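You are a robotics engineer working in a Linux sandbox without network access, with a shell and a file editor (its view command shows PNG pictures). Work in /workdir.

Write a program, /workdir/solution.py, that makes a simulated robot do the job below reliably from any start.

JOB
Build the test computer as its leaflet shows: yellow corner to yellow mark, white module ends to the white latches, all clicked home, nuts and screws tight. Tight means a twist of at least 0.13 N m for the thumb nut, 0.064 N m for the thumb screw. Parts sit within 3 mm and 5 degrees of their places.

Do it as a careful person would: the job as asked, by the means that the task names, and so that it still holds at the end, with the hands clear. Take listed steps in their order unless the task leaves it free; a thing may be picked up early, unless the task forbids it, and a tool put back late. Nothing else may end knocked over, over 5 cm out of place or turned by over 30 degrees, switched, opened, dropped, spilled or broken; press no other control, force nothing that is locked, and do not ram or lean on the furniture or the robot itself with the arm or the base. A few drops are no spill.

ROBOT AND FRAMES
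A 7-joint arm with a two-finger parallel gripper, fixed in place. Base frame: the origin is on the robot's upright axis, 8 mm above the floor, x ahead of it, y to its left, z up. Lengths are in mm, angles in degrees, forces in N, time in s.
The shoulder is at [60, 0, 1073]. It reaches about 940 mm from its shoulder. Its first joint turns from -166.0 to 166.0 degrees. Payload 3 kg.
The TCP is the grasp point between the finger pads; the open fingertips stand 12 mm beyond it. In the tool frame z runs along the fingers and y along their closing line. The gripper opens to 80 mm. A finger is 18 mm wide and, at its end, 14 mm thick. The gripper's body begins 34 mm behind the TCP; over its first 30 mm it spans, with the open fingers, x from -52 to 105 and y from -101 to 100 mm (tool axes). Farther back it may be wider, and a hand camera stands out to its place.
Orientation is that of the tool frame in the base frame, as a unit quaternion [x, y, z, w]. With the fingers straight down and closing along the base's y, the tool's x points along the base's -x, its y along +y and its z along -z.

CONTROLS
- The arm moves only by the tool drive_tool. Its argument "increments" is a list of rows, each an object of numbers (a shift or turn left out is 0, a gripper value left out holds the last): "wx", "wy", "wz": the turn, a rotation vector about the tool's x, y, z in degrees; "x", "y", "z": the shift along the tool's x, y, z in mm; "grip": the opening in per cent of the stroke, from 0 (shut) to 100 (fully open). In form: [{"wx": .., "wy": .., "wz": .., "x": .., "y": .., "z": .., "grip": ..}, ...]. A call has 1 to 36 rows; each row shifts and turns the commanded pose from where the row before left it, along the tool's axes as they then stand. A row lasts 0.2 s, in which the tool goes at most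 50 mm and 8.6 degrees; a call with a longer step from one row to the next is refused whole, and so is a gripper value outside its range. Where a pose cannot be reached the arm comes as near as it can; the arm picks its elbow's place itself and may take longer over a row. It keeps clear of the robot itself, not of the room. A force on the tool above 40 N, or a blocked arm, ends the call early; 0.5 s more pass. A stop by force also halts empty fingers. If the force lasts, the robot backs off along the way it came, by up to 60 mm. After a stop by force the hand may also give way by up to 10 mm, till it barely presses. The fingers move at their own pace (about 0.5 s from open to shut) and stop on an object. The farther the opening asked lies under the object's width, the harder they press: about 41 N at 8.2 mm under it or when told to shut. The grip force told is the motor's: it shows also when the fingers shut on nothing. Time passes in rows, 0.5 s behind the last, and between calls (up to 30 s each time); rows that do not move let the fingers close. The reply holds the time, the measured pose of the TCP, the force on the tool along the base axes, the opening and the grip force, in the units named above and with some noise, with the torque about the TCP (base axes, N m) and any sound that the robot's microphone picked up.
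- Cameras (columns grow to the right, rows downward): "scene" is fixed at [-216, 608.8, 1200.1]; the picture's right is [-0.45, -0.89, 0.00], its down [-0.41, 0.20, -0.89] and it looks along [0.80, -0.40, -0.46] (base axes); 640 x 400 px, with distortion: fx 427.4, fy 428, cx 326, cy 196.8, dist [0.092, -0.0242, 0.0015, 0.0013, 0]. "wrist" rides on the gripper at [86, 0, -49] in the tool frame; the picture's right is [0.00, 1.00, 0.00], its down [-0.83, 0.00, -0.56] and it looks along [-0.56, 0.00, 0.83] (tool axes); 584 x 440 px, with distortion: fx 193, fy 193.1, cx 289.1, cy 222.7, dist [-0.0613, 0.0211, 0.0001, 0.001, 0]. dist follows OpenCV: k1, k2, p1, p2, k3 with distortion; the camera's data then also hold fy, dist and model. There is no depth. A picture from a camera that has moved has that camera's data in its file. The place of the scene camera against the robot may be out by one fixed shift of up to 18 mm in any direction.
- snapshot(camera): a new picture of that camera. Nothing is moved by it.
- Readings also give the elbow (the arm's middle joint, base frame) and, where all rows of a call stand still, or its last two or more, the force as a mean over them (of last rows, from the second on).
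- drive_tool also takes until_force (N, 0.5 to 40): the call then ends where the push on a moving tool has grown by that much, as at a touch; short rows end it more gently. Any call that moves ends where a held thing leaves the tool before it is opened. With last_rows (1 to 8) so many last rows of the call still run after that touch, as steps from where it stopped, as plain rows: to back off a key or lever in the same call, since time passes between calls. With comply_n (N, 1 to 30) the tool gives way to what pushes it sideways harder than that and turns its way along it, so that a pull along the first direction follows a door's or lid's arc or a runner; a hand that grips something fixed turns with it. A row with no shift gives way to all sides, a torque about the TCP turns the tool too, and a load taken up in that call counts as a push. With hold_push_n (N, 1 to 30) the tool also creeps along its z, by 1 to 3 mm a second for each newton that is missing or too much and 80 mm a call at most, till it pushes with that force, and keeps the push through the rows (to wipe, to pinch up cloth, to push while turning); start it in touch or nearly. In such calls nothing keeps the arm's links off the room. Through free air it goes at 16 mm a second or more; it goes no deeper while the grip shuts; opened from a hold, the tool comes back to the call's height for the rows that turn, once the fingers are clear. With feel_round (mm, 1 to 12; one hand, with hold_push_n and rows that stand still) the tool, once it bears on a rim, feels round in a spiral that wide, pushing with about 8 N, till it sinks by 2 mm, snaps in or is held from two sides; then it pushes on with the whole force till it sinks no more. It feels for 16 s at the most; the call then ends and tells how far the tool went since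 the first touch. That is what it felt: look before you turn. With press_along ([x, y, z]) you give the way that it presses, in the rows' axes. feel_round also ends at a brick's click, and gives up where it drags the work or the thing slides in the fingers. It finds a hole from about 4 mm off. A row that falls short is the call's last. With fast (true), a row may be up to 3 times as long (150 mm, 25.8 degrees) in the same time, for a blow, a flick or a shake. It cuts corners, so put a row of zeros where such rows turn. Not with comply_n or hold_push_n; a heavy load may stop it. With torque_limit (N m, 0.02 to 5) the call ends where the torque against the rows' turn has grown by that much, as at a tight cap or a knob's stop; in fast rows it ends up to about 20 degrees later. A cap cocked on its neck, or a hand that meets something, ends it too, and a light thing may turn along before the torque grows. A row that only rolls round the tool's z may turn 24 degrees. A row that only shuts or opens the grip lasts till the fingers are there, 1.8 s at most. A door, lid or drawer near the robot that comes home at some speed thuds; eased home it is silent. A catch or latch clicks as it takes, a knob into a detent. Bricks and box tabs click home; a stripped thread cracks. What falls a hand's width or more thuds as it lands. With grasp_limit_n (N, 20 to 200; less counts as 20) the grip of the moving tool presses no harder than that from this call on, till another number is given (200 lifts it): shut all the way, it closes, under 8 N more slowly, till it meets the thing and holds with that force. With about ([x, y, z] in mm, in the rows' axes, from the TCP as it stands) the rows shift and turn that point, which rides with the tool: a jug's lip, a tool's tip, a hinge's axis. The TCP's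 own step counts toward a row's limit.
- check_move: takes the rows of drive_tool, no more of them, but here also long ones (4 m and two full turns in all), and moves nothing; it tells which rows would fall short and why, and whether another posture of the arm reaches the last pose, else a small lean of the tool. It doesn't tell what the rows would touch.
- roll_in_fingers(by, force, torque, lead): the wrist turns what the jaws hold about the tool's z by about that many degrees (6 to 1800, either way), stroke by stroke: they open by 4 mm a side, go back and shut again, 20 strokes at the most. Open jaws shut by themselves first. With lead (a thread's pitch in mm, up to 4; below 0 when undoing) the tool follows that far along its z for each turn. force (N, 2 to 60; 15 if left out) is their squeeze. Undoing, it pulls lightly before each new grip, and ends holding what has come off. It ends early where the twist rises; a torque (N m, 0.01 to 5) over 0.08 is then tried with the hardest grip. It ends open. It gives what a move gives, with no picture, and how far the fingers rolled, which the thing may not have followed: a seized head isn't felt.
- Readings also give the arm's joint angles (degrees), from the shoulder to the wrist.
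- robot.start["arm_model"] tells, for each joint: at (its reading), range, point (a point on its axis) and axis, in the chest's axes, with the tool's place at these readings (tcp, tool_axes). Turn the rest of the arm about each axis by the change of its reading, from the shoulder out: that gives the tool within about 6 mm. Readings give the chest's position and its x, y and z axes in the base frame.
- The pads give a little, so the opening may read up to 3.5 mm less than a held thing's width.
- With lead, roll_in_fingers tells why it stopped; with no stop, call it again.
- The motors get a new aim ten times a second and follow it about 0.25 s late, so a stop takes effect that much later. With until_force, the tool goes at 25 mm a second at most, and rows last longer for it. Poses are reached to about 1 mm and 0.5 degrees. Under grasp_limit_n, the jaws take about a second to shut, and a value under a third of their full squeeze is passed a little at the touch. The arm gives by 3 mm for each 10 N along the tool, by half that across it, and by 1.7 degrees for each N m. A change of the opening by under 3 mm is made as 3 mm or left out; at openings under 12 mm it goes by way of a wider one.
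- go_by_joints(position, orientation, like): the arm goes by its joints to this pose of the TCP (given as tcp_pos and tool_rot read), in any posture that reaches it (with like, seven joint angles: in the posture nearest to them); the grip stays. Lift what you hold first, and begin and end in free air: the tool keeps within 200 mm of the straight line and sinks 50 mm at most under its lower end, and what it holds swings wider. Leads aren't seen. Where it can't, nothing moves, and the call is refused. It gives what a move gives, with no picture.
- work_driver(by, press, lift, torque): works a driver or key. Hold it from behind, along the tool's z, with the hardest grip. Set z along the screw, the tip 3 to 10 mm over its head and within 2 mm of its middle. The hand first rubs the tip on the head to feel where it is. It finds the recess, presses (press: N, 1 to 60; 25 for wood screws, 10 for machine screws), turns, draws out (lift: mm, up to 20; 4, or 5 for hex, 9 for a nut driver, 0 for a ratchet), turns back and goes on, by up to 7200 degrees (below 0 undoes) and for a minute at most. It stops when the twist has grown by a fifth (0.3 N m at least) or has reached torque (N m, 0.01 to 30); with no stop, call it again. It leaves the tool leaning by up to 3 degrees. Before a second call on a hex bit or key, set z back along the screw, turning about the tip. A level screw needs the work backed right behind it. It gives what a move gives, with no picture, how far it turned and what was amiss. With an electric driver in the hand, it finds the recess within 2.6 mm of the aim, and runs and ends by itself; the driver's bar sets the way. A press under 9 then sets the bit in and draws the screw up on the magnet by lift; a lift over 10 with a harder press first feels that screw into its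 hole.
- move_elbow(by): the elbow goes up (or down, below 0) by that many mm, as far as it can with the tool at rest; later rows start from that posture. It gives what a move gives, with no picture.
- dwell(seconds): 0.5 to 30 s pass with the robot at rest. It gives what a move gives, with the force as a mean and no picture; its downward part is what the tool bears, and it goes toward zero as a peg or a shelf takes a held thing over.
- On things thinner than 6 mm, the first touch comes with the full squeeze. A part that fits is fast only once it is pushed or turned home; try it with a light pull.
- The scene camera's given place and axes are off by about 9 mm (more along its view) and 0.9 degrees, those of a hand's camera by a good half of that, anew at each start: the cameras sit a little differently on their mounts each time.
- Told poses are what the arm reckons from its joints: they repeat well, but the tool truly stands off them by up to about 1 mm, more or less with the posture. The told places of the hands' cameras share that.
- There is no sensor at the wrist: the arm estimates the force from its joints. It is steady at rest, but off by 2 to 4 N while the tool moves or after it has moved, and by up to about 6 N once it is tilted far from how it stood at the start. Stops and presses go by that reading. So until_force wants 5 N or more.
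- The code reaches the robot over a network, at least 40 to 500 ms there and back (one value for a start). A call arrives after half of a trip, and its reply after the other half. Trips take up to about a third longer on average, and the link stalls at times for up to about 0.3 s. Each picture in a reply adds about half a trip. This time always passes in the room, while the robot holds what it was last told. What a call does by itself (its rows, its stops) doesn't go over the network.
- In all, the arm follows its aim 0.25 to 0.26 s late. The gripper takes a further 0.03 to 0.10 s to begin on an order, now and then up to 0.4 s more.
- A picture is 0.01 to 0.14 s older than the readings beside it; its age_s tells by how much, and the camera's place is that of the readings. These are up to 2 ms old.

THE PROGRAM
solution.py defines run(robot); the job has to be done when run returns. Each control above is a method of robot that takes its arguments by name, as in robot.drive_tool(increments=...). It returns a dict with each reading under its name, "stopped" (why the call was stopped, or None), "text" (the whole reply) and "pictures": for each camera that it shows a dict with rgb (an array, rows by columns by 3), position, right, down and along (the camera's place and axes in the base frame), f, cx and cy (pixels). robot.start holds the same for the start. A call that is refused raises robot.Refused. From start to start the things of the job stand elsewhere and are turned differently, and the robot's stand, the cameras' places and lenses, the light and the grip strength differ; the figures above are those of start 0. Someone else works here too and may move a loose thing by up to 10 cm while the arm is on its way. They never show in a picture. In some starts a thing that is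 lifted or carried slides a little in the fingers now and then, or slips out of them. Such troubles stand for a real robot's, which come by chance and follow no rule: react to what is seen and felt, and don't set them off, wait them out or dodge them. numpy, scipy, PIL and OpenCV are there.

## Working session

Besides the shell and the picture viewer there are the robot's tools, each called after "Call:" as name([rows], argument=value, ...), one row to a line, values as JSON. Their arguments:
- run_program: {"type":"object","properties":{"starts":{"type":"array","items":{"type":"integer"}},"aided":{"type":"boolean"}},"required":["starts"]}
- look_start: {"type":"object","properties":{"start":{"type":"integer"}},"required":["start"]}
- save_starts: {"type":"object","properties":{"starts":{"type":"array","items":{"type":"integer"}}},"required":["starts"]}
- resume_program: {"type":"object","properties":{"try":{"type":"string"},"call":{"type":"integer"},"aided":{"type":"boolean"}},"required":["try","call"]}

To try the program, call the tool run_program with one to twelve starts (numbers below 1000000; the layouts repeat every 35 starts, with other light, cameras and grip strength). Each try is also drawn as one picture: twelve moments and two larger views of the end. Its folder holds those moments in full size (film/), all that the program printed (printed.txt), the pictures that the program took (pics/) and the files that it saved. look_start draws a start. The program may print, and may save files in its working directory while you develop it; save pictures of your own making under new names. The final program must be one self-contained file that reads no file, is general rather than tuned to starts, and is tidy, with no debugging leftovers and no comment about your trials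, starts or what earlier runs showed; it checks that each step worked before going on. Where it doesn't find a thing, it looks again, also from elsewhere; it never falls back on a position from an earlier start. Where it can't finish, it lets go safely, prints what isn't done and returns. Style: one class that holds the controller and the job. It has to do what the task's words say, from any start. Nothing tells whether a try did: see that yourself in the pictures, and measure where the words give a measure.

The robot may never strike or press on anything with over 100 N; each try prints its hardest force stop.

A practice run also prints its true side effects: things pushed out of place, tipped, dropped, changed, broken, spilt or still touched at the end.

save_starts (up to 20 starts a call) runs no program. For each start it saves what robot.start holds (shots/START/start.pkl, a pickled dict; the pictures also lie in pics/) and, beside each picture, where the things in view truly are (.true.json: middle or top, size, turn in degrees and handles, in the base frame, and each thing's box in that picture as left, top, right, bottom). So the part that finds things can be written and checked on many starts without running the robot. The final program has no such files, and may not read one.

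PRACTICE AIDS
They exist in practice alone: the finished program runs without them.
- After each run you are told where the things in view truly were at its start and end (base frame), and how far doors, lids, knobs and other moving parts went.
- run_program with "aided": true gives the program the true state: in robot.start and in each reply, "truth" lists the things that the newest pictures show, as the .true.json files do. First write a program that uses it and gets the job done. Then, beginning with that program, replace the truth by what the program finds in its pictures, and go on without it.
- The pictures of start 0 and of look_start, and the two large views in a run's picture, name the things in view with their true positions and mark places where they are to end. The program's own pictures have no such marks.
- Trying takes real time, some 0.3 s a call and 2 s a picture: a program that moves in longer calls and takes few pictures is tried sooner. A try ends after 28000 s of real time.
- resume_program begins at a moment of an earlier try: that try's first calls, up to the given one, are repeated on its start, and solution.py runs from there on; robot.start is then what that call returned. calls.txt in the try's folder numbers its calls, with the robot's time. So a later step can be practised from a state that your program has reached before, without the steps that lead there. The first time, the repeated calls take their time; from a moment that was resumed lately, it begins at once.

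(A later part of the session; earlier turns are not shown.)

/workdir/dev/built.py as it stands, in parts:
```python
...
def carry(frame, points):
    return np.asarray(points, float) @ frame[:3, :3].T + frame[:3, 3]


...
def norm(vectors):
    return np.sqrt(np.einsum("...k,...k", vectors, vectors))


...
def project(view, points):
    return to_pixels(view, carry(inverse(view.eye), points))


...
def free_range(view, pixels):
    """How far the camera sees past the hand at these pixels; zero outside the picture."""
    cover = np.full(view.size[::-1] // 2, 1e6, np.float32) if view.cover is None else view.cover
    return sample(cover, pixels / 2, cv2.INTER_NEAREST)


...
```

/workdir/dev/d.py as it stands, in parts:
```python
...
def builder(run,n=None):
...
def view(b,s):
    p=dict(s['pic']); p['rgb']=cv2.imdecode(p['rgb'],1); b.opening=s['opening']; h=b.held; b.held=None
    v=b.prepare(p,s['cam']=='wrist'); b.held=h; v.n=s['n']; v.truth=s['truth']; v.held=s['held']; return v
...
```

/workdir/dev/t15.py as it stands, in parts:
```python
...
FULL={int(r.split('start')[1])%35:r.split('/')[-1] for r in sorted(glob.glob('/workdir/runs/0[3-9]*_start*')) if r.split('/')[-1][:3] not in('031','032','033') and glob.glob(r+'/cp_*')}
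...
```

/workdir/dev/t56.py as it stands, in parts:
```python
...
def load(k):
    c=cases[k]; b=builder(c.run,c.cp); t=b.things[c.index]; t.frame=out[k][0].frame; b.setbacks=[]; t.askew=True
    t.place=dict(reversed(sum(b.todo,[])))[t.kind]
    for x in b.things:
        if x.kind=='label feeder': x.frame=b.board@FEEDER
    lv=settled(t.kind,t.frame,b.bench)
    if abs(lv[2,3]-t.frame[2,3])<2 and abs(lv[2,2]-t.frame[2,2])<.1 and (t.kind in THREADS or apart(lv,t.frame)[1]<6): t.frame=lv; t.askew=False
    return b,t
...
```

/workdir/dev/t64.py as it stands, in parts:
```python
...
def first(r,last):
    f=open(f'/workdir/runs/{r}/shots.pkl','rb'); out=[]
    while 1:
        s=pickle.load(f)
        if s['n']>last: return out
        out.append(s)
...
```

Call:
run_program(starts=[171], aided=true)

```text
start 171: the program ran to its end; ended at 95 s after 97 calls; force stops 0; side effects: none; picture: runs/043_start171/film.png
truly, at the start (base frame, mm): processor middle [495.0, 244.0, 759.0], turned -8.0 degrees; heat sink middle [757.0, 334.0, 764.0], turned -19.0 degrees; thumb nut middle [664.0, 487.0, 753.0], turned -88.0 degrees; thumb nut middle [700.0, 116.0, 753.0], turned -1.0 degrees; cooler fan middle [648.0, 190.0, 752.0], turned -19.0 degrees; long memory module middle [563.0, 364.0, 769.0], turned -33.0 degrees; long memory module middle [585.0, 350.0, 769.0], turned -33.0 degrees; long memory module middle [607.0, 336.0, 769.0], turned -33.0 degrees; long memory module middle [629.0, 322.0, 769.0], turned -33.0 degrees; graphics card middle [215.0, 645.0, 784.0], turned -31.0 degrees; network card middle [182.0, 678.0, 784.0], turned -31.0 degrees; sound card middle [93.0, 666.0, 757.0], turned 149.0 degrees; thumb screw middle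 [4.0, 473.0, 751.0], turned 40.0 degrees; thumb screw middle [107.0, 375.0, 751.0], turned -73.0 degrees; thumb screw middle [173.0, 764.0, 751.0], turned 41.0 degrees; boot stick middle [499.0, 154.0, 771.0], turned -34.0 degrees
truly, at the end (base frame, mm): processor middle [495.0, 244.0, 759.0], turned -8.0 degrees; heat sink middle [757.0, 334.0, 764.0], turned -19.0 degrees; thumb nut middle [664.0, 487.0, 753.0], turned -88.0 degrees; thumb nut middle [700.0, 116.0, 753.0], turned -1.0 degrees; cooler fan middle [648.0, 190.0, 752.0], turned -19.0 degrees; long memory module middle [563.0, 364.0, 769.0], turned -33.0 degrees; long memory module middle [585.0, 350.0, 769.0], turned -33.0 degrees; long memory module middle [607.0, 336.0, 769.0], turned -33.0 degrees; long memory module middle [629.0, 322.0, 769.0], turned -33.0 degrees; graphics card middle [215.0, 645.0, 784.0], turned -31.0 degrees; network card middle [182.0, 678.0, 784.0], turned -31.0 degrees; sound card middle [93.0, 666.0, 757.0], turned 149.0 degrees; thumb screw middle [4.0, 473.0, 751.0], turned 40.0 degrees; thumb screw middle [107.0, 375.0, 751.0], turned -73.0 degrees; thumb screw middle [173.0, 764.0, 751.0], turned 41.0 degrees; boot stick middle [499.0, 154.0, 771.0], turned -34.0 degrees
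```

View /workdir/runs/043_start171/leaflet_ortho.png

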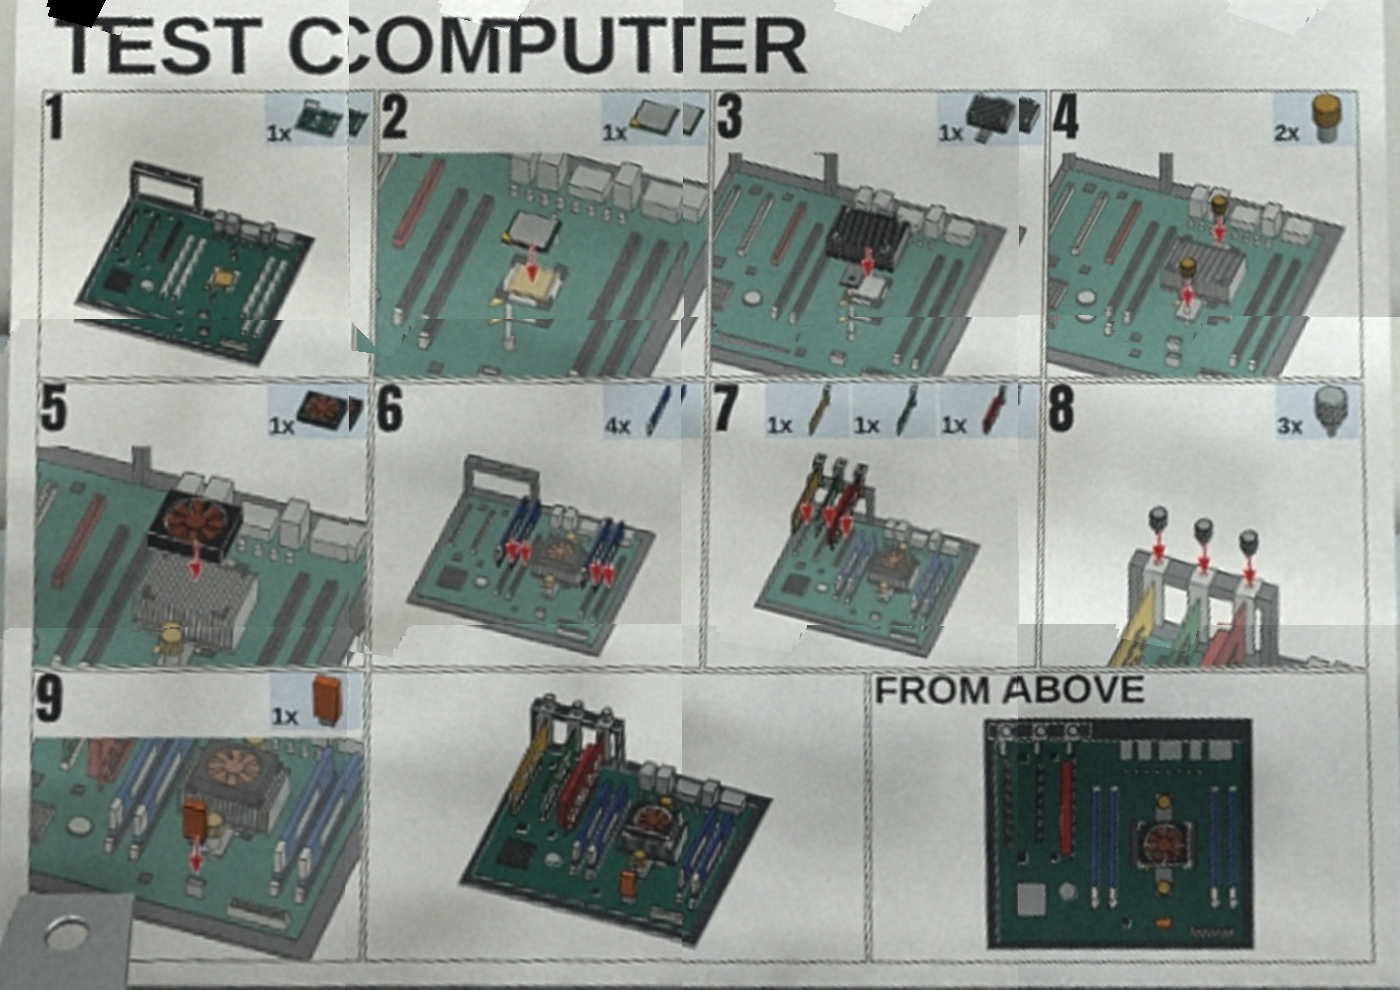

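```bash
cd /workdir/dev && export OMP_NUM_THREADS=1 OPENBLAS_NUM_THREADS=1 && cat > t74.py <<'EOF'
from t64 import *
L=pickle.load(open('leaflets.pkl','rb'))
def j(k):
    r=FULL[k]; b=builder(r,0); b.held=None; F=L[k]
    xs,zs=np.arange(-75,30,0.7),np.arange(92,15,-0.7)
    P=carry(F,np.stack(np.meshgrid(xs,[0.0],zs,indexing='ij'),-1)[:,0].transpose(1,0,2).reshape(-1,3))
    best=(0,None)
    for s in first(r,60):
        if s['cam']!='wrist': continue
        v=view(b,s); px=project(v,P); t=v.eye[:3,3]-P.mean(0); w=(free_range(v,px)>500).mean()**4*max(0,-t@F[:3,1])/norm(t)**3
        if w>best[0]: best=(w,cv2.remap(cv2.imdecode(s['pic']['rgb'],1) if s['pic']['rgb'].ndim<3 else s['pic']['rgb'],px.reshape(len(zs),len(xs),2).astype(np.float32),None,cv2.INTER_CUBIC))
    return best[1]
I=Pool(2).map(j,sorted(FULL)); I.append(I[0]*0)
cv2.imwrite('/workdir/v/a.png',np.clip(np.vstack([np.hstack(I[i:i+9]) for i in range(0,36,9)])[...,::-1]*1.5,0,255).astype(np.uint8))
EOF
python3 t74.py
```

```text
(no output)
```

View /workdir/v/a.png

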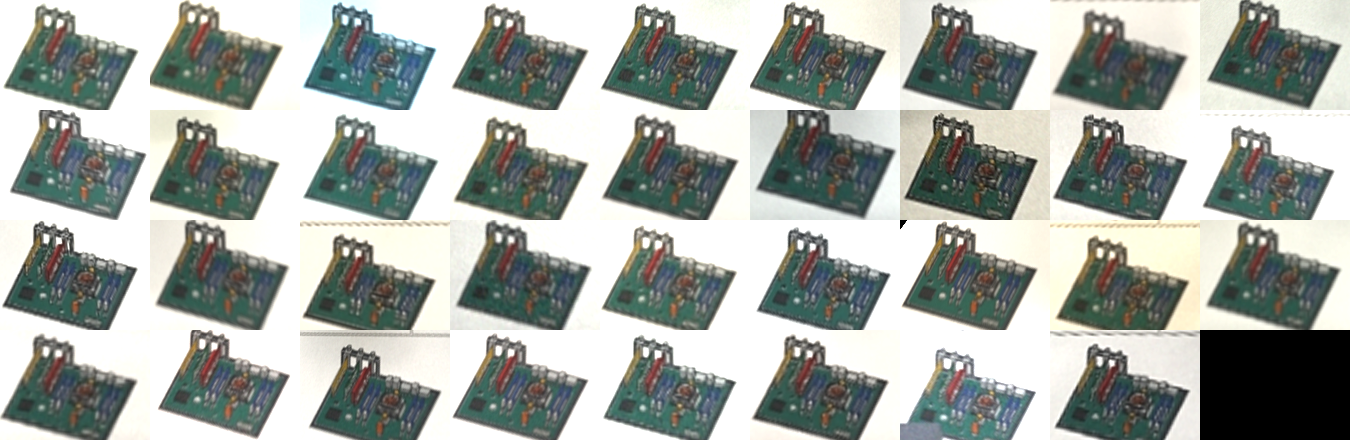

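```bash
cd /workdir; ls; ls dev; ls tries 2>/dev/null | tail -20
```

```text
bak
dev
pics
runs
shots
solution.py
src
start0
v
F.sh
L.py
M.sh
P.py
a.txt
b.txt
ba.py
board.pkl
build.py
built.py
carries.pkl
cv.py
d.py
drops.pkl
e1.py
e2.py
e3.py
e4.py
ed.py
f1.py
f2.py
f3.py
f4.py
f5.py
founda.pkl
foundb.pkl
h_base.py
h_drop.py
h_full.py
h_resume.py
h_stock.py
h_survey.py
h_x1.py
h_x2.py
h_x3.py
h_x4.py
h_x5.py
h_x6.py
h_x7.py
h_x8.py
ih.py
leaflets.pkl
lg.sh
m.py
o.txt
o1.txt
o2.txt
r1.py
r2.py
r3.py
refine.py
s2.pkl
s4.pkl
sh.py
sh2.py
stock
t1.py
t10.py
t11.py
t12.py
t13.py
t14.py
t15.py
t16.py
t17.py
t18.py
t19.py
t2.py
t20.py
t21.py
t22.py
t23.py
t3.py
t30.py
t31.py
t32.py
t33.py
t34.py
t35.py
t4.py
t40.py
t41.py
t42.py
t43.py
t44.py
t45.pkl
t45.py
t46.py
t47.py
t48.py
t49.py
t5.py
t50.py
t51.py
t52.py
t53.py
t54.py
t55.py
t56.py
t57.py
t58.py
t59.py
t6.py
t60.py
t61.py
t62.py
t63.py
t64.py
t65.py
t66.py
t67.py
t68.py
t69.py
t7.py
t70.py
t71.py
t72.py
t73.py
t74.py
t8.py
u.py
x0.py
```

```bash
cd /workdir; cat dev/build.py; cat dev/M.sh; cat dev/h_base.py; cat dev/h_full.py; wc -l src/*.py
```

```text
#!/usr/bin/env python3
"""build.py [harness]  -> solution.py (final text, plus dev/<harness>.py appended if given); dev/built.py always the final text"""
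import sys,glob,re
parts=[''.join(l for l in open(f) if not l.rstrip().endswith('# DEV')).strip('\n') for f in sorted(glob.glob('/workdir/src/[a-z]_*.py'))]
text=''
for p in parts:
    text+=('' if not text else '\n\n' if p.startswith('    ') else '\n\n\n')+p
text+='\n'
clean=''.join(l for l in text.splitlines(True) if not l.rstrip().endswith('# DEVX'))
open('/workdir/dev/built.py','w').write(clean)
if sys.argv[1:]==['final']: text=clean
if len(sys.argv)>1:
    if sys.argv[1]!='final':
        for h in sys.argv[1:]:
            text+='\n\n'+(h if '=' in h else open('/workdir/dev/%s.py'%h).read())+'\n'
    open('/workdir/solution.py','w').write(text)
compile(text,'solution.py','exec')
print(len(text.splitlines()),'lines')
#!/bin/bash
# M.sh RUN [from to]: only lines with trouble, and the one after
python3 /workdir/dev/L.py "$@" | sed -E 's/\[[a-z_, ]*\]//g; s/ cp[0-9]+$//; s/the force on the tool passed its limit at/LIM/; s/\(the readings are from after the stop\)//; s/row [0-9]+: //' | grep -A1 -E '!|FAILED|SHOVE|GIVE' | grep -v '^--' | cut -c1-${W:-300}
import pickle, time, traceback, os, warnings
warnings.simplefilter('ignore', UserWarning)
np.set_printoptions(suppress=True, precision=2, linewidth=200)
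def fmt(F):
    return '%s ypr %s' % (np.round(F[:3, 3], 1), np.round(Rotation.from_matrix(F[:3, :3]).as_euler('ZYX', degrees=True), 1))
class Spy:
    """wraps the robot: counts calls, logs them, stores pictures"""
    def __init__(s, robot, n0=0):
        s._r = robot; s.start = robot.start; s.Refused = robot.Refused; s.n = n0; s.log = open('log.txt', 'w'); s.owner = None; s.t0 = time.time(); s.t = 0
        s.truth = robot.start.get('truth')
    def __getattr__(s, name):
        f = getattr(s._r, name)
        def call(**kw):
            s.n += 1
            try: r = f(**kw)
            except s.Refused as e:
                s.log.write('%d %s REFUSED %s\n' % (s.n, name, e)); s.log.flush(); raise
            s.t = r.get('t', s.t)
            k = {a: (b if a != 'increments' else '%d rows grip %s' % (len(b), b[-1].get('grip'))) for a, b in kw.items()}
            skip = ('text', 'pictures', 'truth', 'elbow', 'chest position', 'chest axes', 'tool_rot', 'taken', "joints allow a turn about the tool's z of")
            s.log.write('%d [%.0f] %s %s -> %s\n' % (s.n, time.time() - s.t0, name, k, {a: b for a, b in r.items() if a not in skip and b is not None})); s.log.flush()
            if name == 'snapshot':
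                s.truth = r.get('truth'); o = s.owner
                pic = dict(r['pictures'][kw['camera']]); pic['rgb'] = cv2.imencode('.png', pic['rgb'])[1]
                pickle.dump(dict(n=s.n, cam=kw['camera'], pic=pic, truth=s.truth, opening=o.opening, held=o.held and (o.held.kind, o.held.grip)), open('shots.pkl', 'ab'))
            return r
        return call
def say(*a):
    SPY.log.write('# %d t=%.0f ' % (SPY.n, SPY.t) + ' '.join(str(x) for x in a) + '\n'); SPY.log.flush()
def state(b):
    d = {k: v for k, v in vars(b).items() if k not in ('robot', 'overview', 'covers', 'reading', 'views') and not callable(v)}
    d['things'] = [Record(**{**vars(t), 'shape': None}) for t in b.things]; d['held'] = next((c for c, t in zip(d['things'], b.things) if t is b.held), None)
    d['scene'] = b.scene and Record(eye=b.scene.eye, gains=b.scene.gains)
    d['reading'] = {k: v for k, v in b.reading.items() if k != 'pictures'}
    return d
def checkpoint(b, tag):
    say('CHECKPOINT', tag); pickle.dump(state(b), open('cp_%d.pkl' % SPY.n, 'wb'))
def begin(robot, cp=None):
    global SPY
    SPY = Spy(robot, int(cp.split('_')[-1]) if cp else 0)
    if cp:
        b = Builder.__new__(Builder); vars(b).update(pickle.load(open('/workdir/runs/%s.pkl' % cp, 'rb'))); b.robot = SPY; b.overview = []; b.covers = {}; b.views = []; b.setbacks = getattr(b, 'setbacks', [])
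        for t in b.things: t.shape = SHAPES[t.kind]; t.doubted = False; t.mishaps = getattr(t, 'mishaps', 0)
        if 'tcp_pos' in robot.start: b.note(robot.start)
    else:
        b = Builder(SPY)
    SPY.owner = b
    return b
TN = {'stick in its stand': 'boot stick', 'processor on its stand': 'processor', 'memory module': 'long memory module'}
def err(t, frame=None):
    c = carry(t.frame if frame is None else frame, t.shape.middle)
    T = [x for x in SPY.truth or [] if x['name'] == TN.get(t.kind, t.kind)]
    if not T: return ''
    x = min(T, key=lambda x: norm(c - x['centre']))
    return 'ERR %s yaw %s tilt %s z %s' % (np.round(c - x['centre'], 1), x['yaw'], x['tilt'], x['foot_top_z'])
def get(b, kind, k=0): return [t for t in b.things if t.kind == kind][k]
def rep(b, tag, goal=None):
    r = b.reading; F = b.tool @ b.held.grip if b.held else b.tool
    say(tag, fmt(inverse(b.board if goal is None else goal) @ F), 'F', r.get('mean force', r['force']), 'T', r['ft_torque'], 'op', r['opening'], {k: v for k, v in r.items() if k not in ('t', 'tcp_pos', 'tool_rot', 'force', 'mean force', 'ft_torque', 'opening', 'grip_force', 'joint angles', 'elbow', 'chest position', 'chest axes', 'text', 'pictures', 'truth', 'stops so far', "joints allow a turn about the tool's z of") and v is not None and not k.startswith('stopped ')})
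def slid(tool, f, t):
    s = step_of(inverse(tool) @ f @ inverse(t.grip)); return '%.1f %.1f %.1fd' % (s[0], s[2], np.degrees(s[4]))
def run(robot):
    b = begin(robot); b.build(); say('END', b.todo)
   160 src/a_geom.py
   447 src/b_vision.py
   192 src/c_models.py
   183 src/d_finding.py
   201 src/d_grips.py
   239 src/e_arm.py
   345 src/f_sight.py
   209 src/f_think.py
   268 src/g_hand.py
   130 src/h_job.py
     2 src/z_run.py
  2376 total
```

```bash
cd /workdir; python3 dev/build.py h_base h_full; cp -r src bak/src_044; ls runs | tail -5; df -h /workdir | tail -1; free -m
```

```text
2459 lines
041_start166
041_start171
041_start173
042_start149
043_start171
/dev/vda        252G   18G   64G  22% /
               total        used        free      shared  buff/cache   available
Mem:            3984         432        3477          13         358        3552
Swap:              0           0           0
```

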